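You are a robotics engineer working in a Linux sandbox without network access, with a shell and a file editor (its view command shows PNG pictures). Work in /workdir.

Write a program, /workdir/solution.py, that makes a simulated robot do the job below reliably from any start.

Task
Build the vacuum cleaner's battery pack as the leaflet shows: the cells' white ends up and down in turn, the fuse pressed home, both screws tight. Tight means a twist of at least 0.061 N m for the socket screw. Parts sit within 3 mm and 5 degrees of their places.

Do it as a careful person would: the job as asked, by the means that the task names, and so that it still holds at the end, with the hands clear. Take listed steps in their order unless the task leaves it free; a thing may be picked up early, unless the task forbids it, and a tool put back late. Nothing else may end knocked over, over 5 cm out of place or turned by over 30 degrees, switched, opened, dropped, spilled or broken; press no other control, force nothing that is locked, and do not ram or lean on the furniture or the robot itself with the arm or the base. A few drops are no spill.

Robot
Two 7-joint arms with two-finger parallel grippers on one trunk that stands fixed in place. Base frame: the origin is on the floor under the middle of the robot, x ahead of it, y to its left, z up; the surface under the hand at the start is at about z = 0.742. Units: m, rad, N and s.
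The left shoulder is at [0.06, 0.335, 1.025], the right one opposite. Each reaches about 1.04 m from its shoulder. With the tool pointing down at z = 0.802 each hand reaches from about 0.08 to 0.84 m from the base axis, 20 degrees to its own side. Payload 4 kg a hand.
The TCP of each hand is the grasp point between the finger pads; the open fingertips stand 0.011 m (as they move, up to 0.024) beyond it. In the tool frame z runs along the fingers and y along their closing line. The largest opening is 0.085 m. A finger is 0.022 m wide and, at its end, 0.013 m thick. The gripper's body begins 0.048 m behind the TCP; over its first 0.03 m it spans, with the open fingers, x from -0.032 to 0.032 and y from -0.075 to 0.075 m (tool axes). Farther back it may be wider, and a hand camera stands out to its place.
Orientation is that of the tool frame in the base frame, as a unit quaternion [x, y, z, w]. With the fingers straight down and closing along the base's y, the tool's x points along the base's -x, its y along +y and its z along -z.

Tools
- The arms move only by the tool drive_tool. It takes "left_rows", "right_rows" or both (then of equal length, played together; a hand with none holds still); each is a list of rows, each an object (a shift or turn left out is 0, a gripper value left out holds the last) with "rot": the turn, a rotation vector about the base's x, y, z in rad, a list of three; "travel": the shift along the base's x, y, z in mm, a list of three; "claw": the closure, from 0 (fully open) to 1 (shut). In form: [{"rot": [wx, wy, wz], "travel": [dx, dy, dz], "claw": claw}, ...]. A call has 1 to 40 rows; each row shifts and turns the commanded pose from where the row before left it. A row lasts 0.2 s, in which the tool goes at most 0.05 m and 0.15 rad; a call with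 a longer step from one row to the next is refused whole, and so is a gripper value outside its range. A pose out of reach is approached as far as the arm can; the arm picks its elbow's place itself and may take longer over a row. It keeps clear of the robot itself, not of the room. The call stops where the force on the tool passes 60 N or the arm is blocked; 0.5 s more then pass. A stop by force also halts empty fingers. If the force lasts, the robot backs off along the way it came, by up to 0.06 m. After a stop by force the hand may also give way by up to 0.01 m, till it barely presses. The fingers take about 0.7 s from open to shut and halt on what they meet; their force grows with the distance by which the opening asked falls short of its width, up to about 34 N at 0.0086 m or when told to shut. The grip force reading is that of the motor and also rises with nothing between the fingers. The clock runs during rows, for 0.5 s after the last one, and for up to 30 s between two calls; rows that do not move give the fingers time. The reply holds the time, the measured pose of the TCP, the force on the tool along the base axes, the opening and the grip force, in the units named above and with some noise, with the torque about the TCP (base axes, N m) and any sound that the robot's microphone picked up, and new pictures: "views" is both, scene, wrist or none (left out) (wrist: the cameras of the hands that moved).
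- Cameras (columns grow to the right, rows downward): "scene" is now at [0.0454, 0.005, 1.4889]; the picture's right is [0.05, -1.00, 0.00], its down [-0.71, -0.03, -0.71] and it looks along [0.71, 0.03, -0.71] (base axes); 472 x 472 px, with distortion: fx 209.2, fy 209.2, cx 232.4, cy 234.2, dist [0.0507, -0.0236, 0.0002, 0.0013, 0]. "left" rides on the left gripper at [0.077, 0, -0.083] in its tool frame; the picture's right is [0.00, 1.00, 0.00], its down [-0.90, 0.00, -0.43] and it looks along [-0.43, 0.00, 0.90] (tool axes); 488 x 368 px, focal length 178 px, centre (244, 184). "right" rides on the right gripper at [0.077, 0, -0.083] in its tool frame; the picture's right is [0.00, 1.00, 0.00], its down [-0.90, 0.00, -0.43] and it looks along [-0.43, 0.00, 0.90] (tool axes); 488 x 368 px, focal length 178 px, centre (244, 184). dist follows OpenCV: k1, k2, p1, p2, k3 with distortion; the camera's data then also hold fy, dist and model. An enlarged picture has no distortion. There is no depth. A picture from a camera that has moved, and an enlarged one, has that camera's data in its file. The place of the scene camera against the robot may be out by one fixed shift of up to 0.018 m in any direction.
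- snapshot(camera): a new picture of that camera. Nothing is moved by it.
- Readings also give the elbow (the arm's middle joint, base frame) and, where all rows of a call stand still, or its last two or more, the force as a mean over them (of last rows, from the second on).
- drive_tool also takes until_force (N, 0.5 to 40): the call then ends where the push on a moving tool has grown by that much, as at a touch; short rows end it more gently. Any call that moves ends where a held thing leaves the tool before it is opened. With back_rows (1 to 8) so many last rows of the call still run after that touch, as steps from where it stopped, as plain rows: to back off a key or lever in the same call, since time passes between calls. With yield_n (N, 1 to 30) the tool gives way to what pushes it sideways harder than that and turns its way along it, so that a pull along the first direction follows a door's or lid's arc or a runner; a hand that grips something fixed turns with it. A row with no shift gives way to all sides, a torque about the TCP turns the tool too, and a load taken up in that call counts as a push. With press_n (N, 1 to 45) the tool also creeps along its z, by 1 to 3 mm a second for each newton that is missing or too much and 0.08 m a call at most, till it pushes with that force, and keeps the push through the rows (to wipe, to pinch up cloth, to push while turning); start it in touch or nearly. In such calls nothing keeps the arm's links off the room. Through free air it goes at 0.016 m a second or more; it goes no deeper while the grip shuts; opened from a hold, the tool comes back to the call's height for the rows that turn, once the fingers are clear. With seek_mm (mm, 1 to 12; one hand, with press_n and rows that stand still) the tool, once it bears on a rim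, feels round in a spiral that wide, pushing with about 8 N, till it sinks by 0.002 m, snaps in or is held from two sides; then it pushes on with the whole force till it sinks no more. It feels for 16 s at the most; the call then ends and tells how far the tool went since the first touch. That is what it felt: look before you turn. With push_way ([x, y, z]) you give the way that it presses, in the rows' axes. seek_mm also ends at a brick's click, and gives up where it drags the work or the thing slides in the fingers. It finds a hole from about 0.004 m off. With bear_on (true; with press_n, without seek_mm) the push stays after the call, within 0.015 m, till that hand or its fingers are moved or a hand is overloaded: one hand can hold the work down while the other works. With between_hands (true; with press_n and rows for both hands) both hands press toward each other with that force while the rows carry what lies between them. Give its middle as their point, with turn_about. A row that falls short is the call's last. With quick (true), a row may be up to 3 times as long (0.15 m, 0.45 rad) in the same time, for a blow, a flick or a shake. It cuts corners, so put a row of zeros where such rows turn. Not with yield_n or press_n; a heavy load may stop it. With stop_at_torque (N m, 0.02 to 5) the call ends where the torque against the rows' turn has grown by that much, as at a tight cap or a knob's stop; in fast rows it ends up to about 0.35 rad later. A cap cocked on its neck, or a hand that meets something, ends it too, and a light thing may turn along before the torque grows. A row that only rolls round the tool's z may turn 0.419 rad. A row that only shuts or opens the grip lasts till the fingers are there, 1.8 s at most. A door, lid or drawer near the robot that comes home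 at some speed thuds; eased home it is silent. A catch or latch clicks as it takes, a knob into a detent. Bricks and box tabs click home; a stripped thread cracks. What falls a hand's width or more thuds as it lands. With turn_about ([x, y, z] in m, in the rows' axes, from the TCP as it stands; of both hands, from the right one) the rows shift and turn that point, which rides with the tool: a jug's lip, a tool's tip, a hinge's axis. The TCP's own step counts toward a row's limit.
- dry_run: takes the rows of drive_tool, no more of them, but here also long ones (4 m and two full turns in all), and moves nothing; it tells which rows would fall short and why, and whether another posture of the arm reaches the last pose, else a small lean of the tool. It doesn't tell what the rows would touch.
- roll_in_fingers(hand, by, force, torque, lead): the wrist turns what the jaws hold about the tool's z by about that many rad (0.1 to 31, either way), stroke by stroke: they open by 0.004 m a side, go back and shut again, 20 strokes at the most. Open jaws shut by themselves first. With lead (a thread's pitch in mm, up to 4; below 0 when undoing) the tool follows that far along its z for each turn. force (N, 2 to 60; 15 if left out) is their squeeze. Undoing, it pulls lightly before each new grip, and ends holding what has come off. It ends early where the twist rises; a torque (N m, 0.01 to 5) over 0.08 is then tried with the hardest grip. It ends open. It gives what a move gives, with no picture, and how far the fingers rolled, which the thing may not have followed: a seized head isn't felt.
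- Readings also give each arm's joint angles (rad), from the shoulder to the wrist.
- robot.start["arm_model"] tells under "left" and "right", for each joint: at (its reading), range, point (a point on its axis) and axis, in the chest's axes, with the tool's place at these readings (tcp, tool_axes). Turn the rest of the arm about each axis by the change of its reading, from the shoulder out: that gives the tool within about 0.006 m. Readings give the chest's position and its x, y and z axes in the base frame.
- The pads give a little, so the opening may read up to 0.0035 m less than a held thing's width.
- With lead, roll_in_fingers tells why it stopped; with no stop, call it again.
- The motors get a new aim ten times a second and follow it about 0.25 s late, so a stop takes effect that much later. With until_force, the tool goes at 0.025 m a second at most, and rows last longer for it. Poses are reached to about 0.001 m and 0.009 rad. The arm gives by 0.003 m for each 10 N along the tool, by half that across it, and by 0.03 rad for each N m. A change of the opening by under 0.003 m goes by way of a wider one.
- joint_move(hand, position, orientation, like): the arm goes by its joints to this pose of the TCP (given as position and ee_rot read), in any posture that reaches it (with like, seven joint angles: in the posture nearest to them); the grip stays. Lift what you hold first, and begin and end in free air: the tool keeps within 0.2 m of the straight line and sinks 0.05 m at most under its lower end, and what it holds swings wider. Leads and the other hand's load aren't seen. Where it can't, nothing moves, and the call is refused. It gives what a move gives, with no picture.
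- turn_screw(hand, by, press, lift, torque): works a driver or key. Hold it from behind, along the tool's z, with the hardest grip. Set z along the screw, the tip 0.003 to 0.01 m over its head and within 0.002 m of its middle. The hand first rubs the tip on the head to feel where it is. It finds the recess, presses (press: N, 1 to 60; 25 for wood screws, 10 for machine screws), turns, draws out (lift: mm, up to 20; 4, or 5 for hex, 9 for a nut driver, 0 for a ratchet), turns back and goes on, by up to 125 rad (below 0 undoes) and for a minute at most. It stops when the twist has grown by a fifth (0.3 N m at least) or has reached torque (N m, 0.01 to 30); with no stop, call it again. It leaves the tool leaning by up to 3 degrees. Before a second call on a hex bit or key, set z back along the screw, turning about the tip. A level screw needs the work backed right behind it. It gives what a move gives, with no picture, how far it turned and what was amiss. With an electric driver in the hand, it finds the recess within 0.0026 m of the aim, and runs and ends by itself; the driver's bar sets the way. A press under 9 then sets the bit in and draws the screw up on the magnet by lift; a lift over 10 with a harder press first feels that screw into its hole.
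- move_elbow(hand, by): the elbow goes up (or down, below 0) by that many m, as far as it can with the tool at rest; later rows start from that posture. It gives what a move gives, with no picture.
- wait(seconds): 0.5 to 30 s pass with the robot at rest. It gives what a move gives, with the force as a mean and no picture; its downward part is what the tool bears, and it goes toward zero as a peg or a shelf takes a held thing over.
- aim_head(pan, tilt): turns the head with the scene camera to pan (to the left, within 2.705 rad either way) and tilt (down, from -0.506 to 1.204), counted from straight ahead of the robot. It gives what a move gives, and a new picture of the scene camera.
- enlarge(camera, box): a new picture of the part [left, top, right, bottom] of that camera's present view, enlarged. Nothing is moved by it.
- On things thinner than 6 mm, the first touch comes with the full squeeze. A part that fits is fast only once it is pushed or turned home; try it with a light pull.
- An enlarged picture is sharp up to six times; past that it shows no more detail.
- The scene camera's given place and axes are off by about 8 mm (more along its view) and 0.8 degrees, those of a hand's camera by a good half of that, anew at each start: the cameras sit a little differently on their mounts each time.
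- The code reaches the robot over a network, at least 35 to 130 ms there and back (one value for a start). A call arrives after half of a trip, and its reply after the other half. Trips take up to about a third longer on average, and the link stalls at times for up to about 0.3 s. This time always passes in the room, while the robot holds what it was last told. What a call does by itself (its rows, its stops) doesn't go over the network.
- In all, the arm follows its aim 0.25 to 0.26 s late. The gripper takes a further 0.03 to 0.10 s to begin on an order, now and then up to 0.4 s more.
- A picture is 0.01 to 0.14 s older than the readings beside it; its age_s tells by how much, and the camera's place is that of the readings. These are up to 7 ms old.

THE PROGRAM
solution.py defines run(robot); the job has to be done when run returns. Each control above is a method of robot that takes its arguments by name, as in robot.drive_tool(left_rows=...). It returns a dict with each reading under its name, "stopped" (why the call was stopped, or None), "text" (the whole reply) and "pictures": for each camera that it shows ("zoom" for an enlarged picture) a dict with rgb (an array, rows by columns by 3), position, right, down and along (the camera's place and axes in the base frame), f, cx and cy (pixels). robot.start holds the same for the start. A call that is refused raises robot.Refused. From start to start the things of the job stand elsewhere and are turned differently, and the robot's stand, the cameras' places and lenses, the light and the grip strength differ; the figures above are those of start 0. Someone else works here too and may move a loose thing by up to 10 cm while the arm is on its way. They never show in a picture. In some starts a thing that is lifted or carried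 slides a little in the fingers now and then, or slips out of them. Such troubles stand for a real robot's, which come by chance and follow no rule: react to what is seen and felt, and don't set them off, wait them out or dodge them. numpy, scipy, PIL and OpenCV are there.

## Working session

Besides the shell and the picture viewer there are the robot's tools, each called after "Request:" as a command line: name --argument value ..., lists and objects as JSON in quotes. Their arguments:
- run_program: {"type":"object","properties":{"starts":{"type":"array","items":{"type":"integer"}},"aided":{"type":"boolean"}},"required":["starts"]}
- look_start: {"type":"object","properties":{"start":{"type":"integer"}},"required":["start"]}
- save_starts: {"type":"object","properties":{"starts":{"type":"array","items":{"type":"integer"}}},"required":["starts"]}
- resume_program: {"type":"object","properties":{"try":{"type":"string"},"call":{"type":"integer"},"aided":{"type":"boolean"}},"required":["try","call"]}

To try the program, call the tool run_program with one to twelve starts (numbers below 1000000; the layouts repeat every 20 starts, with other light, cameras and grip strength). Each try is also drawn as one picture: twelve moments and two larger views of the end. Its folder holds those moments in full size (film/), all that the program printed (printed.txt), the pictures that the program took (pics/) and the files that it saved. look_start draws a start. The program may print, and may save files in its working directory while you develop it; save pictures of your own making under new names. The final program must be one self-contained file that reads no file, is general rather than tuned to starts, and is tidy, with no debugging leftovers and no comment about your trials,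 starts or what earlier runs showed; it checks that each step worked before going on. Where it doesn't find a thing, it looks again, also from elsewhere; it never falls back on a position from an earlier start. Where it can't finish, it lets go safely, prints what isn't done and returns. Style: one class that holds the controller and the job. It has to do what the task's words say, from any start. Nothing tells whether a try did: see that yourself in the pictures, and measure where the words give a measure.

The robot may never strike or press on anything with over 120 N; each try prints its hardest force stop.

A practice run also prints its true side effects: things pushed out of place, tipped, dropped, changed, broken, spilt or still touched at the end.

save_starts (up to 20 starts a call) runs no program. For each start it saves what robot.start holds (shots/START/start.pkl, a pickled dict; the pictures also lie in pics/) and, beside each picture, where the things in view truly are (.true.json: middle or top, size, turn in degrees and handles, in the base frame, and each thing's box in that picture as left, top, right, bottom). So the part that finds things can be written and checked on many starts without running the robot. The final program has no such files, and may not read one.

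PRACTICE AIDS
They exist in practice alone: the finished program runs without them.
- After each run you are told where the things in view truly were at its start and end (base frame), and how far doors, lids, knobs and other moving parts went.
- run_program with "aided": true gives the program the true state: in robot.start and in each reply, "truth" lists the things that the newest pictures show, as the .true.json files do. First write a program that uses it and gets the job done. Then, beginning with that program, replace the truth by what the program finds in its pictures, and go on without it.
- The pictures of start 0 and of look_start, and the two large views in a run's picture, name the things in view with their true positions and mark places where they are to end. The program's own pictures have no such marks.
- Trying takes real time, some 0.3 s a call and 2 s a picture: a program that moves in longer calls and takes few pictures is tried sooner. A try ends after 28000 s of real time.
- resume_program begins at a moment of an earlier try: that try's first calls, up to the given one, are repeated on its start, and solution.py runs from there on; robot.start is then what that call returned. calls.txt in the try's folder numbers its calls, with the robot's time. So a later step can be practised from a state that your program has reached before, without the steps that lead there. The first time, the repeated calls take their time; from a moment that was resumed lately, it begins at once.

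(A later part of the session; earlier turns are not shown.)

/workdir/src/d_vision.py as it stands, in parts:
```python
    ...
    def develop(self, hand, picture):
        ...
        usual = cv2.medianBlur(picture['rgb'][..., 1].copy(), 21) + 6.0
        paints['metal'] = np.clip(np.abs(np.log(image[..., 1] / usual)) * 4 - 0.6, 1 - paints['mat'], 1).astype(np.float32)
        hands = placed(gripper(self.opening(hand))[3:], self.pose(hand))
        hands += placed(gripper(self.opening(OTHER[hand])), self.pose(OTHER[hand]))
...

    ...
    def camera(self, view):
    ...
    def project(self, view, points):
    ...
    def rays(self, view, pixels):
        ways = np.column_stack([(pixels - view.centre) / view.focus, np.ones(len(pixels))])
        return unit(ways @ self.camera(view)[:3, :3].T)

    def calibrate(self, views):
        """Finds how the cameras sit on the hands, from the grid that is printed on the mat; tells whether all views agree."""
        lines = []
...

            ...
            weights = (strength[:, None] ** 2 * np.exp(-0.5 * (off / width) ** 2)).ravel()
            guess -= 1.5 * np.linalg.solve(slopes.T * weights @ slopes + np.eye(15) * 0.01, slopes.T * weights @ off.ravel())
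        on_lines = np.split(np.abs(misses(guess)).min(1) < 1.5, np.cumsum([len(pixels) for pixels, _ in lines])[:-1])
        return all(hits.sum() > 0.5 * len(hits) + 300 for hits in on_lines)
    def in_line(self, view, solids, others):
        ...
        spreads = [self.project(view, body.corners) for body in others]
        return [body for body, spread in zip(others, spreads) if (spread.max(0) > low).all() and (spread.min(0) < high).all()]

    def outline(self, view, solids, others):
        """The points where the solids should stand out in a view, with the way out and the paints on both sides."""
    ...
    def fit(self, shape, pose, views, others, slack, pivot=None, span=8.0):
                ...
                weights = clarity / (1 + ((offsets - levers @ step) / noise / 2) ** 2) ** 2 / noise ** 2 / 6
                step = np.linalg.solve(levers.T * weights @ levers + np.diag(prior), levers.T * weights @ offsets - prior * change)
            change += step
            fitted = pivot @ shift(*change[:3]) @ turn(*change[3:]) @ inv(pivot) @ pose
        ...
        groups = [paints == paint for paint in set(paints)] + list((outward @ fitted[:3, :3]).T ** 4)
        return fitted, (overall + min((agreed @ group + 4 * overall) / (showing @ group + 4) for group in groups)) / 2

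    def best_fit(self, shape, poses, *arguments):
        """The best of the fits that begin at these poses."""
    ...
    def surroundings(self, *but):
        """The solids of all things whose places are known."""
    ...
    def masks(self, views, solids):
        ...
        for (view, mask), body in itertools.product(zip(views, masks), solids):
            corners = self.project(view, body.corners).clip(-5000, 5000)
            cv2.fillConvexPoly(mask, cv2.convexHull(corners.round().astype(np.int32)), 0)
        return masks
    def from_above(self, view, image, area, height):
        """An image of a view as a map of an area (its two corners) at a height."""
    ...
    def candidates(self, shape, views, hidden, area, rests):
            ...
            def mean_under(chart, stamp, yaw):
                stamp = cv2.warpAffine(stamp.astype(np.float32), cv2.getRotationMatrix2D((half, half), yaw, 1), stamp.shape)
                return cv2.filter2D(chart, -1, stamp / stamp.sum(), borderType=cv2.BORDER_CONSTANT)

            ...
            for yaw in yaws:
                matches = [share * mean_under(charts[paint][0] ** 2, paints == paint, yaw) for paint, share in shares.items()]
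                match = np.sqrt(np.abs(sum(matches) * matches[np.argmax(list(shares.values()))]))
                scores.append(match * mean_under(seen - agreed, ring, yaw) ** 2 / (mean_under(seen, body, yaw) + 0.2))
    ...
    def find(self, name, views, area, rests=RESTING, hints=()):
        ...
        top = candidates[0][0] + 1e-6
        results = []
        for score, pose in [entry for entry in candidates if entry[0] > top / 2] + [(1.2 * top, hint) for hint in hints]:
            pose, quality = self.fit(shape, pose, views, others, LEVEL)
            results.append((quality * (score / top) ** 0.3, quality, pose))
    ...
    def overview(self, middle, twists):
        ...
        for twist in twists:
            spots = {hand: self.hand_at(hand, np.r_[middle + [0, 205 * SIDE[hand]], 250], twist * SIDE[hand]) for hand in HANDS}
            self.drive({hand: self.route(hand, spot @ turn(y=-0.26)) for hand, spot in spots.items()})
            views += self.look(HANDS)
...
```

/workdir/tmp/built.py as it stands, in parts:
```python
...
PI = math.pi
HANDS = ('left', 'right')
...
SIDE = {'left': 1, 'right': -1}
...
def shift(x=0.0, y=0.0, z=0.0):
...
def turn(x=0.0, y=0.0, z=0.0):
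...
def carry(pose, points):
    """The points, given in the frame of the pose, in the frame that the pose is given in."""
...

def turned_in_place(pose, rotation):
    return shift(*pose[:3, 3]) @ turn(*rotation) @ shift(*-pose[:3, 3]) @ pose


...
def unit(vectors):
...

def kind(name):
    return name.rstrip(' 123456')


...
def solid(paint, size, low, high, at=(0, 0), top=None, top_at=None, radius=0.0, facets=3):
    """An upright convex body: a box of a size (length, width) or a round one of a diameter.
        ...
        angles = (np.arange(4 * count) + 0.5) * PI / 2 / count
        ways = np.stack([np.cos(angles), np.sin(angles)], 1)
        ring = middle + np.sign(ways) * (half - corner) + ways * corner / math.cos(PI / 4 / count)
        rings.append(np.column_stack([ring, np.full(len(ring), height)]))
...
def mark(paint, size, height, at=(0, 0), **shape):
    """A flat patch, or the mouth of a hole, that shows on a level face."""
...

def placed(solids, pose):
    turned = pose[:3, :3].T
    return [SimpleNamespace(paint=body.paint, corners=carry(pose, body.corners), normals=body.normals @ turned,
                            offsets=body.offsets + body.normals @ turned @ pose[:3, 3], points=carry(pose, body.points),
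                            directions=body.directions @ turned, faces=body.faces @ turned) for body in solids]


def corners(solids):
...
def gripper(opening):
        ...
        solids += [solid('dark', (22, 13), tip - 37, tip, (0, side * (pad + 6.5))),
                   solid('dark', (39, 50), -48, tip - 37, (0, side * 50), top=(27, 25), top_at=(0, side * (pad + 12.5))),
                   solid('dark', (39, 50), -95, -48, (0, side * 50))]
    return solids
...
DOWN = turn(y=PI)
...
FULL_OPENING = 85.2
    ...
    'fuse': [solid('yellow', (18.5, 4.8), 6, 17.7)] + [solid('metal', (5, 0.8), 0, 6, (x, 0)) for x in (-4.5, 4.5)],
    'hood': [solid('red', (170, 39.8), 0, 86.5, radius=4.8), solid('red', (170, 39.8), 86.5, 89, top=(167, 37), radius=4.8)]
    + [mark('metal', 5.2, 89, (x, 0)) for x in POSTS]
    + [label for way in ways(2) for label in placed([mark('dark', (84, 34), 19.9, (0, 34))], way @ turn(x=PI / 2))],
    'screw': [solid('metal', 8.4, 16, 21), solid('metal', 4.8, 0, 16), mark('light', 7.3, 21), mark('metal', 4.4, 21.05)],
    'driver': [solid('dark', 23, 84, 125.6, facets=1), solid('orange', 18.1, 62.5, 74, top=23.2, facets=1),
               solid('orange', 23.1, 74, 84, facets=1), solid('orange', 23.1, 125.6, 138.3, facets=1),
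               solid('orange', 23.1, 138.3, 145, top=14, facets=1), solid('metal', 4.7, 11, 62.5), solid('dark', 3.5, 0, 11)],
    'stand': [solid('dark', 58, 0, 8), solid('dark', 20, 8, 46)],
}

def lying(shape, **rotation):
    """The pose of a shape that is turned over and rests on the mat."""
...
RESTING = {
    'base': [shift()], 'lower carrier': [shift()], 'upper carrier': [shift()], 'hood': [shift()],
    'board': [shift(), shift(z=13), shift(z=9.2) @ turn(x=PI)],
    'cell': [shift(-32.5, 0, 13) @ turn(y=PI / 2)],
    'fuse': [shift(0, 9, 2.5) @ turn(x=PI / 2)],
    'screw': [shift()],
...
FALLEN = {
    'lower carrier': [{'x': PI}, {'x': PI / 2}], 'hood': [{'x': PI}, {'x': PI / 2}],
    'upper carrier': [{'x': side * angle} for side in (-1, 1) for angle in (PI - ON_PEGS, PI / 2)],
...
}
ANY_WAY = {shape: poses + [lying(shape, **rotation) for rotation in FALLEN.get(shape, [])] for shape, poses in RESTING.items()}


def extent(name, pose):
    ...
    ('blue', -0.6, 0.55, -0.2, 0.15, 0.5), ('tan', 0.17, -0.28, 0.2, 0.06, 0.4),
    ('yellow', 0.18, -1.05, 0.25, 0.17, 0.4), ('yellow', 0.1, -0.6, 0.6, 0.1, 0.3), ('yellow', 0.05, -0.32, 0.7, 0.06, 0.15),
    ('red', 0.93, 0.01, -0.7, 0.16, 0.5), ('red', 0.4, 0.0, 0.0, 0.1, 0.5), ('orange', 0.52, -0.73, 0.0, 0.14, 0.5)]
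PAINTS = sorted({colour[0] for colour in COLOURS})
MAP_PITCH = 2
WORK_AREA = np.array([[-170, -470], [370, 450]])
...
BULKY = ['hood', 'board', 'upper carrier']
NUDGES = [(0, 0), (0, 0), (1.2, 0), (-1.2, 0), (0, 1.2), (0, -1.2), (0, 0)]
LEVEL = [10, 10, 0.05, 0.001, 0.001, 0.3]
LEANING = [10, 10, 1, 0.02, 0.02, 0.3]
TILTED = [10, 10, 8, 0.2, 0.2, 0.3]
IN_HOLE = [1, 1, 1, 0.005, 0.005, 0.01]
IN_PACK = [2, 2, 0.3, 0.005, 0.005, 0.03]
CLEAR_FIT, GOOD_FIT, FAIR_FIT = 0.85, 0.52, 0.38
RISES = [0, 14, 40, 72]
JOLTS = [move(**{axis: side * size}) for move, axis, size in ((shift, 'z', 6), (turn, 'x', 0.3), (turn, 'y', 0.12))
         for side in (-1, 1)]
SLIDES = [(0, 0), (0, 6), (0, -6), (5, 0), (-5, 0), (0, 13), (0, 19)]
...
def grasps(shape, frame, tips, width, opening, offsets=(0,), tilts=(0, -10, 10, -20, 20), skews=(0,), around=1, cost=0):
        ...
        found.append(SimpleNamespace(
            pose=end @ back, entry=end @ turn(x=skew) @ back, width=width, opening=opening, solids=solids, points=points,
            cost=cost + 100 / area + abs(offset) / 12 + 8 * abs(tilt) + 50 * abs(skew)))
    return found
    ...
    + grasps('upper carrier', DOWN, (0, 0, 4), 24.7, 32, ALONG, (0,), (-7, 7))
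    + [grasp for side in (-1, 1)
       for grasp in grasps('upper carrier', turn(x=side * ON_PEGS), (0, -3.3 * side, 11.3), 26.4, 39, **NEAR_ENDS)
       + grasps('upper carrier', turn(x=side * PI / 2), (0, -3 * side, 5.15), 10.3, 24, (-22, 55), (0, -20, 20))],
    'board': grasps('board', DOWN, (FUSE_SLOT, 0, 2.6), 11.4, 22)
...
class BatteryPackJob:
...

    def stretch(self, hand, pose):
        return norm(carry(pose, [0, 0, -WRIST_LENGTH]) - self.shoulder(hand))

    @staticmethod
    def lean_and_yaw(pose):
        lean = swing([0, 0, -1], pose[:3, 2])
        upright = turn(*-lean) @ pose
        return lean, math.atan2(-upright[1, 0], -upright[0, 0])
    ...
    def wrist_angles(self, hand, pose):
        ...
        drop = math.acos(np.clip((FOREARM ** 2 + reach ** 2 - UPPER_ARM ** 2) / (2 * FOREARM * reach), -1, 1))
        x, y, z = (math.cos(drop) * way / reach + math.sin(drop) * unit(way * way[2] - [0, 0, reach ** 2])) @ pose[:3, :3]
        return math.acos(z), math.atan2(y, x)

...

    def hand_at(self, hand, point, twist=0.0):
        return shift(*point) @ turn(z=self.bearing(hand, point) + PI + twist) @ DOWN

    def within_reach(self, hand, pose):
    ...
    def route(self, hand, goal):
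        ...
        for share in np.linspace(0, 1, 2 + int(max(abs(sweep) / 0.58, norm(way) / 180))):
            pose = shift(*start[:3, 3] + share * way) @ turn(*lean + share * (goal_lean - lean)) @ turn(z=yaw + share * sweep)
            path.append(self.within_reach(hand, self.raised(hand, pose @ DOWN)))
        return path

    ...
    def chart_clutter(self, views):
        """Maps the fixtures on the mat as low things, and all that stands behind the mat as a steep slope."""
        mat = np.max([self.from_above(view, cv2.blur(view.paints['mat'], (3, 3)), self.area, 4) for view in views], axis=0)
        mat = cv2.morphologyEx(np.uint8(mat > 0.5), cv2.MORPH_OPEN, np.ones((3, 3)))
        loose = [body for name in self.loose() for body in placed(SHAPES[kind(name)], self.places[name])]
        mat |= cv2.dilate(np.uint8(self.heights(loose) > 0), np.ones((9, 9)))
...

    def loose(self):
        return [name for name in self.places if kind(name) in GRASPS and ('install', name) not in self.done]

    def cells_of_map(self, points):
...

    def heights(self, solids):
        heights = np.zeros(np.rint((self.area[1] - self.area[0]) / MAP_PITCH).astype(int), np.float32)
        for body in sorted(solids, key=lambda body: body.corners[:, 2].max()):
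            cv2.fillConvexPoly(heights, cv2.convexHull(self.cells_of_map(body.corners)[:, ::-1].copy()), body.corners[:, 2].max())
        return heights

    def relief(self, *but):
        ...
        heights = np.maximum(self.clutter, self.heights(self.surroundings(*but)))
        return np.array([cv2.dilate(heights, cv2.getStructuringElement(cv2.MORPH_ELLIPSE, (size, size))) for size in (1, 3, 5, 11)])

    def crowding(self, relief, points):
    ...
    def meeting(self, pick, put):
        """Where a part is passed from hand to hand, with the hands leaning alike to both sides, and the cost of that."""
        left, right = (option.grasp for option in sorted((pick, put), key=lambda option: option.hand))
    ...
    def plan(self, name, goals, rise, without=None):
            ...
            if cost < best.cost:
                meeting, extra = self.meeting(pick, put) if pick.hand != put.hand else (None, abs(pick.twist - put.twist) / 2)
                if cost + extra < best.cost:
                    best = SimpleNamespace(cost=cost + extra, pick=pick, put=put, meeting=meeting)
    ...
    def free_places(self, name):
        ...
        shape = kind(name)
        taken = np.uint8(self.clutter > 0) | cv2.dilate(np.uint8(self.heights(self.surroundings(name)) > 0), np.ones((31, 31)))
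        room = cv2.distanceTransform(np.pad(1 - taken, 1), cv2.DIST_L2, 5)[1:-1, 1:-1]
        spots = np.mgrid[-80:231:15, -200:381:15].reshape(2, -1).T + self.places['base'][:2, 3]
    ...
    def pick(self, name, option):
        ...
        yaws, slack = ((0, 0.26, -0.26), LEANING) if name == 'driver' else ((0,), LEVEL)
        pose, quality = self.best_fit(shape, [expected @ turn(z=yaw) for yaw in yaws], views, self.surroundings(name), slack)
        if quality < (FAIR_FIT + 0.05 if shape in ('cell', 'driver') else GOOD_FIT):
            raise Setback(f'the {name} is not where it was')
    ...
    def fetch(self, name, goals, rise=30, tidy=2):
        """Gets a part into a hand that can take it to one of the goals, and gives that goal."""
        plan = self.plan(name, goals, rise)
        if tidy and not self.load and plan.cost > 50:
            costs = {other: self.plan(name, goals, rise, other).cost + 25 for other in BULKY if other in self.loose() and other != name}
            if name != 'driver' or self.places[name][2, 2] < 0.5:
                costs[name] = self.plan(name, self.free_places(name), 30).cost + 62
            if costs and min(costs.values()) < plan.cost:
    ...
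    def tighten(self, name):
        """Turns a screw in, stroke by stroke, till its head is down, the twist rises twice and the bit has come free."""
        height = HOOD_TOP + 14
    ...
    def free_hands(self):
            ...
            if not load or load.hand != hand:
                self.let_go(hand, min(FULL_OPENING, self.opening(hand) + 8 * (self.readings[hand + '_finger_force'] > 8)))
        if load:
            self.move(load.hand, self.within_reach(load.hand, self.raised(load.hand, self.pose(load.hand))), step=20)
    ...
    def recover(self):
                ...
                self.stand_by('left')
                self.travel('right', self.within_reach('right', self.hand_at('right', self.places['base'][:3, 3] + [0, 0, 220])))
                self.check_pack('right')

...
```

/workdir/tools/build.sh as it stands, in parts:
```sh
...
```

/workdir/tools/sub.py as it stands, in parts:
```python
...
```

```bash
cd /workdir && cp -r src exp/src_v6 && python - <<'E'
import sys; sys.path.insert(0,'tools')
from sub import sub
A,B,C,D,E_,F,G=['src/'+n+'.py' for n in 'a_head b_parts c_motion d_vision e_plan f_handle g_job'.split()]
# head
sub(A,'''        ways = np.stack([np.cos(angles), np.sin(angles)], 1)
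        ring = middle + np.sign(ways) * (half - corner) + ways * corner / math.cos(PI / 4 / count)''','''        spokes = np.stack([np.cos(angles), np.sin(angles)], 1)
        ring = middle + np.sign(spokes) * (half - corner) + spokes * corner / math.cos(PI / 4 / count)''')
sub(A,'''                   solid('dark', (39, 50), -48, tip - 37, (0, side * 50), top=(27, 25), top_at=(0, side * (pad + 12.5))),
''','''                   solid('dark', (39, 50), -48, tip - 37, (0, side * 50), (27, 25), (0, side * (pad + 12.5))),
''')
sub(A,'''    return [SimpleNamespace(paint=body.paint, corners=carry(pose, body.corners), normals=body.normals @ turned,
                            offsets=body.offsets + body.normals @ turned @ pose[:3, 3], points=carry(pose, body.points),
                            directions=body.directions @ turned, faces=body.faces @ turned) for body in solids]
''','''    return [SimpleNamespace(paint=body.paint, corners=carry(pose, body.corners), points=carry(pose, body.points),
                            normals=body.normals @ turned, offsets=body.offsets + body.normals @ turned @ pose[:3, 3],
                            directions=body.directions @ turned, faces=body.faces @ turned) for body in solids]
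''')
sub(A,'def placed(solids, pose):\n','def placed(solids, pose):\n    """The solids, moved to a pose."""\n')
sub(A,'def turned_in_place(pose, rotation):\n','def turned_in_place(pose, rotation):\n    """The pose, turned about its own origin by a rotation vector."""\n')
sub(A,'def kind(name):\n','def kind(name):\n    """The name of a thing without its number."""\n')
# parts
sub(B,'''    'hood': [solid('red', (170, 39.8), 0, 86.5, radius=4.8), solid('red', (170, 39.8), 86.5, 89, top=(167, 37), radius=4.8)]
''','''    'hood': [solid('red', (170, 39.8), 0, 86.5, radius=4.8),
             solid('red', (170, 39.8), 86.5, 89, top=(167, 37), radius=4.8)]
''')
sub(B,'''    'screw': [solid('metal', 8.4, 16, 21), solid('metal', 4.8, 0, 16), mark('light', 7.3, 21), mark('metal', 4.4, 21.05)],
''','''    'screw': [solid('metal', 8.4, 16, 21), solid('metal', 4.8, 0, 16),
              mark('light', 7.3, 21), mark('metal', 4.4, 21.05)],
''')
sub(B,'''               solid('orange', 23.1, 138.3, 145, top=14, facets=1), solid('metal', 4.7, 11, 62.5), solid('dark', 3.5, 0, 11)],
''','''               solid('orange', 23.1, 138.3, 145, top=14, facets=1),
               solid('metal', 4.7, 11, 62.5), solid('dark', 3.5, 0, 11)],
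''')
sub(B,'''ANY_WAY = {shape: poses + [lying(shape, **rotation) for rotation in FALLEN.get(shape, [])] for shape, poses in RESTING.items()}
''','''ANY_WAY = {shape: poses + [lying(shape, **rotation) for rotation in FALLEN.get(shape, [])]
           for shape, poses in RESTING.items()}
''')
sub(B,'''    ('yellow', 0.18, -1.05, 0.25, 0.17, 0.4), ('yellow', 0.1, -0.6, 0.6, 0.1, 0.3), ('yellow', 0.05, -0.32, 0.7, 0.06, 0.15),
    ('red', 0.93, 0.01, -0.7, 0.16, 0.5), ('red', 0.4, 0.0, 0.0, 0.1, 0.5), ('orange', 0.52, -0.73, 0.0, 0.14, 0.5)]
''','''    ('yellow', 0.18, -1.05, 0.25, 0.17, 0.4), ('yellow', 0.1, -0.6, 0.6, 0.1, 0.3),
    ('yellow', 0.05, -0.32, 0.7, 0.06, 0.15), ('orange', 0.52, -0.73, 0.0, 0.14, 0.5),
    ('red', 0.93, 0.01, -0.7, 0.16, 0.5), ('red', 0.4, 0.0, 0.0, 0.1, 0.5)]
''')
sub(B,'''            pose=end @ back, entry=end @ turn(x=skew) @ back, width=width, opening=opening, solids=solids, points=points,
            cost=cost''','''            pose=end @ back, entry=end @ turn(x=skew) @ back, width=width, opening=opening,
            solids=solids, points=points, cost=cost''')
sub(B,'''    + [grasp for side in (-1, 1)
       for grasp in grasps('fuse', turn(y=side * 0.75) @ turn(x=PI / 2), (side, -1.8, 8.85), 24, 31, (0, -7, 7), **LAST_RESORT)],
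''','''    + [grasp for side in (-1, 1) for grasp in grasps(
        'fuse', turn(y=side * 0.75) @ turn(x=PI / 2), (side, -1.8, 8.85), 24, 31, (0, -7, 7), **LAST_RESORT)],
''')
sub(B,'''NUDGES = [(0, 0), (0, 0), (1.2, 0), (-1.2, 0), (0, 1.2), (0, -1.2), (0, 0)]
LEVEL''','''NUDGES = [(0, 0), (0, 0), (1.2, 0), (-1.2, 0), (0, 1.2), (0, -1.2), (0, 0)]

# How far a fit may shift a thing along x, y and z, and turn it about them.
LEVEL''')
sub(B,'''CLEAR_FIT, GOOD_FIT, FAIR_FIT = 0.85, 0.52, 0.38
RISES''','''CLEAR_FIT, GOOD_FIT, FAIR_FIT = 0.85, 0.52, 0.38

# Where fits begin: for a thing that may lie on others, for one that may lean, and for one that may have slid in a grip.
RISES''')
# motion
sub(C,'''        x, y, z = (math.cos(drop) * way / reach + math.sin(drop) * unit(way * way[2] - [0, 0, reach ** 2])) @ pose[:3, :3]
''','''        forearm = math.cos(drop) * way / reach + math.sin(drop) * unit(way * way[2] - [0, 0, reach ** 2])
        x, y, z = forearm @ pose[:3, :3]
''')
sub(C,'''            pose = shift(*start[:3, 3] + share * way) @ turn(*lean + share * (goal_lean - lean)) @ turn(z=yaw + share * sweep)
            path.append(self.within_reach(hand, self.raised(hand, pose @ DOWN)))
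''','''            attitude = turn(*lean + share * (goal_lean - lean)) @ turn(z=yaw + share * sweep) @ DOWN
            path.append(self.within_reach(hand, self.raised(hand, shift(*start[:3, 3] + share * way) @ attitude)))
''')
sub(C,'    def stretch(self, hand, pose):\n','    def stretch(self, hand, pose):\n        """How far the wrist is from the shoulder at a pose."""\n')
sub(C,'    def lean_and_yaw(pose):\n','    def lean_and_yaw(pose):\n        """A tool\'s attitude as its lean away from straight down and its turn about the vertical."""\n')
sub(C,'    def hand_at(self, hand, point, twist=0.0):\n','    def hand_at(self, hand, point, twist=0.0):\n        """A pose at a point with the fingers straight down and the wrist rolled from the middle of its range."""\n')
# vision
sub(D,'''        paints['metal'] = np.clip(np.abs(np.log(image[..., 1] / usual)) * 4 - 0.6, 1 - paints['mat'], 1).astype(np.float32)
''','''        glitter = np.abs(np.log(image[..., 1] / usual)) * 4 - 0.6
        paints['metal'] = np.clip(glitter, 1 - paints['mat'], 1).astype(np.float32)
''')
sub(D,'''        """Finds how the cameras sit on the hands, from the grid that is printed on the mat; tells whether all views agree."""''','''        """Finds how the cameras sit on the hands, from the grid on the mat; tells whether all views agree with it."""''')
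sub(D,'''            guess -= 1.5 * np.linalg.solve(slopes.T * weights @ slopes + np.eye(15) * 0.01, slopes.T * weights @ off.ravel())
''','''            weighted = slopes.T * weights
            guess -= 1.5 * np.linalg.solve(weighted @ slopes + np.eye(15) * 0.01, weighted @ off.ravel())
''')
sub(D,'''        return [body for body, spread in zip(others, spreads) if (spread.max(0) > low).all() and (spread.min(0) < high).all()]
''','''        return [body for body, spread in zip(others, spreads)
                if (spread.max(0) > low).all() and (spread.min(0) < high).all()]
''')
sub(D,'''                step = np.linalg.solve(levers.T * weights @ levers + np.diag(prior), levers.T * weights @ offsets - prior * change)
''','''                weighted = levers.T * weights
                step = np.linalg.solve(weighted @ levers + np.diag(prior), weighted @ offsets - prior * change)
''')
sub(D,'''        return fitted, (overall + min((agreed @ group + 4 * overall) / (showing @ group + 4) for group in groups)) / 2
''','''        weakest = min((agreed @ group + 4 * overall) / (showing @ group + 4) for group in groups)
        return fitted, (overall + weakest) / 2
''')
sub(D,'''                stamp = cv2.warpAffine(stamp.astype(np.float32), cv2.getRotationMatrix2D((half, half), yaw, 1), stamp.shape)
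''','''                stamp = cv2.warpAffine(np.float32(stamp), cv2.getRotationMatrix2D((half, half), yaw, 1), stamp.shape)
''')
sub(D,'''                matches = [share * mean_under(charts[paint][0] ** 2, paints == paint, yaw) for paint, share in shares.items()]
''','''                matches = [shares[paint] * mean_under(charts[paint][0] ** 2, paints == paint, yaw) for paint in shares]
''')
sub(D,'''        results = []
        for score, pose in [entry for entry in candidates if entry[0] > top / 2] + [(1.2 * top, hint) for hint in hints]:
''','''        starts = [entry for entry in candidates if entry[0] > top / 2] + [(1.2 * top, hint) for hint in hints]
        results = []
        for score, pose in starts:
''')
sub(D,'''            spots = {hand: self.hand_at(hand, np.r_[middle + [0, 205 * SIDE[hand]], 250], twist * SIDE[hand]) for hand in HANDS}
''','''            spots = {hand: self.hand_at(hand, [*middle + [0, 205 * side], 250], twist * side)
                     for hand, side in SIDE.items()}
''')
sub(D,'''        ways = np.column_stack([(pixels - view.centre) / view.focus, np.ones(len(pixels))])
        return unit(ways @ self.camera(view)[:3, :3].T)''','''        seen = np.column_stack([(pixels - view.centre) / view.focus, np.ones(len(pixels))])
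        return unit(seen @ self.camera(view)[:3, :3].T)''')
sub(D,'''            corners = self.project(view, body.corners).clip(-5000, 5000)
            cv2.fillConvexPoly(mask, cv2.convexHull(corners.round().astype(np.int32)), 0)''','''            pixels = self.project(view, body.corners).clip(-5000, 5000)
            cv2.fillConvexPoly(mask, cv2.convexHull(pixels.round().astype(np.int32)), 0)''')
# plan
sub(E_,'''        mat = np.max([self.from_above(view, cv2.blur(view.paints['mat'], (3, 3)), self.area, 4) for view in views], axis=0)
        mat = cv2.morphologyEx(np.uint8(mat > 0.5), cv2.MORPH_OPEN, np.ones((3, 3)))
''','''        maps = [self.from_above(view, cv2.blur(view.paints['mat'], (3, 3)), self.area, 4) for view in views]
        mat = cv2.morphologyEx(np.uint8(np.max(maps, axis=0) > 0.5), cv2.MORPH_OPEN, np.ones((3, 3)))
''')
sub(E_,'''            cv2.fillConvexPoly(heights, cv2.convexHull(self.cells_of_map(body.corners)[:, ::-1].copy()), body.corners[:, 2].max())
''','''            footprint = cv2.convexHull(self.cells_of_map(body.corners)[:, ::-1].copy())
            cv2.fillConvexPoly(heights, footprint, body.corners[:, 2].max())
''')
sub(E_,'''        return np.array([cv2.dilate(heights, cv2.getStructuringElement(cv2.MORPH_ELLIPSE, (size, size))) for size in (1, 3, 5, 11)])
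''','''        discs = [cv2.getStructuringElement(cv2.MORPH_ELLIPSE, (size, size)) for size in (1, 3, 5, 11)]
        return np.array([cv2.dilate(heights, disc) for disc in discs])
''')
sub(E_,'''        """Where a part is passed from hand to hand, with the hands leaning alike to both sides, and the cost of that."""''','''        """Where a part is passed from hand to hand, with both hands leaning alike, and the cost of that."""''')
sub(E_,'''                meeting, extra = self.meeting(pick, put) if pick.hand != put.hand else (None, abs(pick.twist - put.twist) / 2)
''','''                meeting, extra = None, abs(pick.twist - put.twist) / 2
                if pick.hand != put.hand:
                    meeting, extra = self.meeting(pick, put)
''')
sub(E_,'''        taken = np.uint8(self.clutter > 0) | cv2.dilate(np.uint8(self.heights(self.surroundings(name)) > 0), np.ones((31, 31)))
''','''        things = np.uint8(self.heights(self.surroundings(name)) > 0)
        taken = np.uint8(self.clutter > 0) | cv2.dilate(things, np.ones((31, 31)))
''')
sub(E_,'    def loose(self):\n','    def loose(self):\n        """The things that can be picked up and are not yet in the pack."""\n')
sub(E_,'    def heights(self, solids):\n','    def heights(self, solids):\n        """A map of how high the solids stand."""\n')
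# handle
sub(F,'''        pose, quality = self.best_fit(shape, [expected @ turn(z=yaw) for yaw in yaws], views, self.surroundings(name), slack)
''','''        starts = [expected @ turn(z=yaw) for yaw in yaws]
        pose, quality = self.best_fit(shape, starts, views, self.surroundings(name), slack)
''')
sub(F,'''            costs = {other: self.plan(name, goals, rise, other).cost + 25 for other in BULKY if other in self.loose() and other != name}
''','''            costs = {other: self.plan(name, goals, rise, other).cost + 25
                     for other in BULKY if other in self.loose() and other != name}
''')
sub(F,'''        """Gets a part into a hand that can take it to one of the goals, and gives that goal."""''','''        """Gets a part into a hand that can take it to one of the goals, and gives that goal.

        Where that is awkward, the part itself or one that is in its way is first laid down elsewhere.
        """''')
# job
sub(G,'''        """Turns a screw in, stroke by stroke, till its head is down, the twist rises twice and the bit has come free."""''','''        """Turns a screw in, stroke by stroke, till its head is down, the twist rises twice and the bit is free."""''')
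sub(G,'''                self.let_go(hand, min(FULL_OPENING, self.opening(hand) + 8 * (self.readings[hand + '_finger_force'] > 8)))
''','''                squeezing = self.readings[hand + '_finger_force'] > 8
                self.let_go(hand, min(FULL_OPENING, self.opening(hand) + 8 * squeezing))
''')
sub(G,'''                self.travel('right', self.within_reach('right', self.hand_at('right', self.places['base'][:3, 3] + [0, 0, 220])))
''','''                above = self.hand_at('right', self.places['base'][:3, 3] + [0, 0, 220])
                self.travel('right', self.within_reach('right', above))
''')
E
awk 'length>120{print FILENAME":"FNR": "length}' src/*.py; tools/build.sh "tries=4"; cd tmp; python x3.py 034_start164:122 034_start153:5; python y3.py 2>&1 | head -2 | cut -c1-100
```

```text
034_start164 122 fuse q 0.78->0.82 err [-0.13 -0.41  0.51] foot 0.1/0 top 4.9/5 tilt 90.0/90 13
034_start153 5 board q 0.92->0.92 err [-0.73 -0.52 -0.35] foot -0.5/0 top 21.8/28 tilt 17.1/15 28
   plan 2.9 left 1 left 1
023_start21 True [np.float64(0.36), np.float64(0.16)] [(8074, np.float64(0.9)), (8788, np.float64(0.
023_start25 True [np.float64(0.35), np.float64(0.17)] [(8684, np.float64(0.86)), (8646, np.float64(0
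```

Request:
run_program --starts '[109,110,114,156]' --aided true

```text
start 109: the program ran to its end; ended at 1562 s after 966 calls; force stops 0; side effects: none; picture: runs/035_start109/film.png
truly, at the start (base frame, m): lower cell carrier middle [0.495, 0.419, 0.748], turned 112.0 degrees; pack cell middle [0.555, -0.095, 0.755], turned -105.0 degrees; pack cell middle [0.547, -0.127, 0.755], turned -105.0 degrees; pack cell middle [0.538, -0.158, 0.755], turned -105.0 degrees; pack cell middle [0.53, -0.19, 0.755], turned -105.0 degrees; pack cell middle [0.521, -0.222, 0.755], turned -105.0 degrees; pack cell middle [0.513, -0.254, 0.755], turned -105.0 degrees; upper cell carrier middle [0.612, 0.193, 0.75], turned 94.0 degrees; protection board middle [0.699, 0.355, 0.747], turned -33.0 degrees; pack hood middle [0.468, 0.136, 0.787], turned -81.0 degrees; hex screwdriver middle [0.662, -0.129, 0.823], turned -85.0 degrees; new cell tray middle [0.534, -0.174, 0.747], turned -105.0 degrees; pack base middle [0.545, 0.112, 0.79], turned -90.0 degrees; board rest middle [0.6, 0.345, 0.748], turned -90.0 degrees; screwdriver stand middle [0.663, -0.13, 0.765], turned -85.0 degrees; screw block middle [0.655, -0.045, 0.748], turned -90.0 degrees
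truly, at the end (base frame, m): lower cell carrier middle [0.546, 0.105, 0.752], turned 90.0 degrees; pack cell middle [0.546, 0.158, 0.781], turned 0.0 degrees; pack cell middle [0.546, 0.116, 0.781], turned 0.0 degrees; pack cell middle [0.546, 0.073, 0.781], turned 0.0 degrees; pack cell middle [0.547, 0.137, 0.781], turned -180.0 degrees; pack cell middle [0.546, 0.095, 0.781], turned -179.0 degrees; pack cell middle [0.547, 0.053, 0.781], turned 180.0 degrees; upper cell carrier middle [0.546, 0.105, 0.815], turned -90.0 degrees; protection board middle [0.546, 0.105, 0.821], turned -90.0 degrees; pack hood middle [0.545, 0.105, 0.797], turned -90.0 degrees; socket screw middle [0.546, 0.18, 0.836], turned 102.0 degrees; hex screwdriver middle [0.663, -0.132, 0.822], turned -87.0 degrees; board rest middle [0.6, 0.345, 0.748], turned -90.0 degrees; screwdriver stand middle [0.663, -0.13, 0.765], turned -85.0 degrees; new cell tray middle [0.534, -0.174, 0.747], turned -105.0 degrees; screw block middle [0.655, -0.045, 0.748], turned -90.0 degrees
Setback in tighten screw 1: the right hand does not get to its place
The battery pack is built.
calls 966 pictures 153 sim 1562.0 real 2129

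start 110: the program ran to its end; ended at 1703 s after 1009 calls; force stops 0; side effects: none; picture: runs/035_start110/film.png
truly, at the start (base frame, m): lower cell carrier middle [0.609, 0.146, 0.748], turned 78.0 degrees; pack cell middle [0.398, -0.184, 0.755], turned -85.0 degrees; pack cell middle [0.401, -0.217, 0.755], turned -85.0 degrees; pack cell middle [0.403, -0.25, 0.755], turned -85.0 degrees; pack cell middle [0.406, -0.283, 0.755], turned -85.0 degrees; pack cell middle [0.408, -0.316, 0.755], turned -85.0 degrees; pack cell middle [0.411, -0.349, 0.755], turned -85.0 degrees; upper cell carrier middle [0.292, 0.035, 0.75], turned -59.0 degrees; protection board middle [0.353, 0.181, 0.747], turned -177.0 degrees; pack hood middle [0.527, 0.184, 0.787], turned 88.0 degrees; pack fuse middle [0.569, -0.146, 0.744], turned -149.0 degrees; socket screw middle [0.317, -0.136, 0.752], turned -81.0 degrees; socket screw middle [0.498, -0.038, 0.752], turned -46.0 degrees; hex screwdriver middle [0.531, -0.251, 0.823], turned -92.0 degrees; screwdriver stand middle [0.532, -0.253, 0.765], turned -92.0 degrees; screw block middle [0.505, -0.145, 0.748], turned -90.0 degrees
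truly, at the end (base frame, m): lower cell carrier middle [0.395, 0.005, 0.752], turned 90.0 degrees; pack cell middle [0.396, 0.057, 0.781], turned 0.0 degrees; pack cell middle [0.395, 0.015, 0.781], turned 0.0 degrees; pack cell middle [0.395, -0.027, 0.781], turned 0.0 degrees; pack cell middle [0.395, 0.036, 0.781], turned 179.0 degrees; pack cell middle [0.396, -0.005, 0.781], turned 179.0 degrees; pack cell middle [0.395, -0.048, 0.781], turned 179.0 degrees; upper cell carrier middle [0.396, 0.005, 0.815], turned -90.0 degrees; protection board middle [0.396, 0.005, 0.821], turned -90.0 degrees; pack hood middle [0.395, 0.005, 0.797], turned 90.0 degrees; pack fuse middle [0.396, 0.018, 0.828], turned -90.0 degrees; socket screw middle [0.396, 0.08, 0.836], turned -79.0 degrees; hex screwdriver middle [0.533, -0.252, 0.823], turned 78.0 degrees; board rest middle [0.45, 0.245, 0.748], turned -90.0 degrees; new cell tray middle [0.405, -0.267, 0.747], turned -85.0 degrees; screwdriver stand middle [0.532, -0.253, 0.765], turned -92.0 degrees
Setback in tighten screw 1: the driver has slipped out of the right hand
Setback in recover: stopped in row 1 (right hand): the held thing left the tool; the commanded pose is now the measured one
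Setback in tighten screw 1: the driver has slipped out of the left hand
The battery pack is built.
calls 1007 pictures 160 sim 1703.1 real 2195

start 114: the program ran to its end; ended at 1790 s after 1007 calls; force stops 0; side effects: none; picture: runs/035_start114/film.png
truly, at the start (base frame, m): lower cell carrier middle [0.42, 0.346, 0.748], turned 77.0 degrees; pack cell middle [0.469, -0.16, 0.755], turned -101.0 degrees; pack cell middle [0.463, -0.193, 0.755], turned -101.0 degrees; pack cell middle [0.456, -0.225, 0.755], turned -101.0 degrees; pack cell middle [0.45, -0.257, 0.755], turned -101.0 degrees; pack cell middle [0.443, -0.29, 0.755], turned -101.0 degrees; pack cell middle [0.437, -0.322, 0.755], turned -101.0 degrees; upper cell carrier middle [0.483, 0.276, 0.75], turned -87.0 degrees; protection board middle [0.621, 0.05, 0.747], turned -164.0 degrees; pack hood middle [0.72, 0.255, 0.787], turned -75.0 degrees; pack fuse middle [0.679, 0.114, 0.744], turned 85.0 degrees; pack base middle [0.495, 0.062, 0.79], turned -90.0 degrees; hex screwdriver middle [0.697, -0.097, 0.823], turned -55.0 degrees; new cell tray middle [0.453, -0.241, 0.747], turned -101.0 degrees; board rest middle [0.55, 0.295, 0.748], turned -90.0 degrees; screw block middle [0.605, -0.095, 0.748], turned -90.0 degrees
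truly, at the end (base frame, m): lower cell carrier middle [0.496, 0.055, 0.752], turned 90.0 degrees; pack cell middle [0.496, 0.108, 0.781], turned -2.0 degrees; pack cell middle [0.496, 0.066, 0.781], turned 1.0 degrees; pack cell middle [0.496, 0.024, 0.781], turned 0.0 degrees; pack cell middle [0.496, 0.087, 0.781], turned 180.0 degrees; pack cell middle [0.496, 0.045, 0.781], turned 180.0 degrees; pack cell middle [0.495, 0.003, 0.781], turned 179.0 degrees; upper cell carrier middle [0.496, 0.055, 0.815], turned -90.0 degrees; protection board middle [0.496, 0.055, 0.821], turned -90.0 degrees; pack hood middle [0.495, 0.055, 0.797], turned -90.0 degrees; pack fuse middle [0.496, 0.069, 0.828], turned -91.0 degrees; hex screwdriver middle [0.7, -0.099, 0.823], turned -55.0 degrees; board rest middle [0.55, 0.295, 0.748], turned -90.0 degrees; new cell tray middle [0.453, -0.241, 0.747], turned -101.0 degrees; screw block middle [0.605, -0.095, 0.748], turned -90.0 degrees; screwdriver stand middle [0.699, -0.097, 0.765], turned -55.0 degrees
Setback in install lower carrier: the lower carrier has slipped out of the left hand
Setback in install lower carrier: the lower carrier is not where it was
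Setback in install screw 2: the screw 2 is not where it was
The battery pack is built.
calls 1006 pictures 173 sim 1790.1 real 2384

start 156: the program ran to its end; ended at 1496 s after 957 calls; force stops 0; side effects: none; picture: runs/035_start156/film.png
truly, at the start (base frame, m): lower cell carrier middle [0.413, 0.486, 0.748], turned -3.0 degrees; pack cell middle [0.444, -0.028, 0.755], turned -86.0 degrees; pack cell middle [0.446, -0.061, 0.755], turned -86.0 degrees; pack cell middle [0.449, -0.093, 0.755], turned -86.0 degrees; pack cell middle [0.451, -0.126, 0.755], turned -86.0 degrees; pack cell middle [0.453, -0.159, 0.755], turned -86.0 degrees; pack cell middle [0.455, -0.192, 0.755], turned -86.0 degrees; upper cell carrier middle [0.364, 0.178, 0.75], turned -68.0 degrees; protection board middle [0.384, 0.378, 0.747], turned -20.0 degrees; pack hood middle [0.543, 0.303, 0.787], turned 5.0 degrees; pack fuse middle [0.597, 0.124, 0.744], turned 113.0 degrees; hex screwdriver middle [0.579, -0.097, 0.823], turned -75.0 degrees; new cell tray middle [0.45, -0.11, 0.747], turned -86.0 degrees; screwdriver stand middle [0.58, -0.099, 0.765], turned -75.0 degrees; screw block middle [0.555, 0.005, 0.748], turned -90.0 degrees; board rest middle [0.5, 0.395, 0.748], turned -90.0 degrees
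truly, at the end (base frame, m): lower cell carrier middle [0.445, 0.156, 0.752], turned 90.0 degrees; pack cell middle [0.446, 0.208, 0.781], turned 0.0 degrees; pack cell middle [0.445, 0.166, 0.781], turned 0.0 degrees; pack cell middle [0.445, 0.125, 0.781], turned -1.0 degrees; pack cell middle [0.446, 0.187, 0.781], turned 179.0 degrees; pack cell middle [0.445, 0.145, 0.781], turned 179.0 degrees; pack cell middle [0.445, 0.104, 0.781], turned 179.0 degrees; upper cell carrier middle [0.446, 0.156, 0.815], turned -90.0 degrees; protection board middle [0.446, 0.157, 0.821], turned -90.0 degrees; pack hood middle [0.446, 0.156, 0.797], turned 90.0 degrees; pack fuse middle [0.446, 0.17, 0.828], turned 89.0 degrees; hex screwdriver middle [0.58, -0.1, 0.822], turned -74.0 degrees; new cell tray middle [0.45, -0.11, 0.747], turned -86.0 degrees; board rest middle [0.5, 0.395, 0.748], turned -90.0 degrees; screwdriver stand middle [0.58, -0.099, 0.765], turned -75.0 degrees; screw block middle [0.555, 0.005, 0.748], turned -90.0 degrees
The battery pack is built.
calls 957 pictures 140 sim 1496.3 real 2057
```

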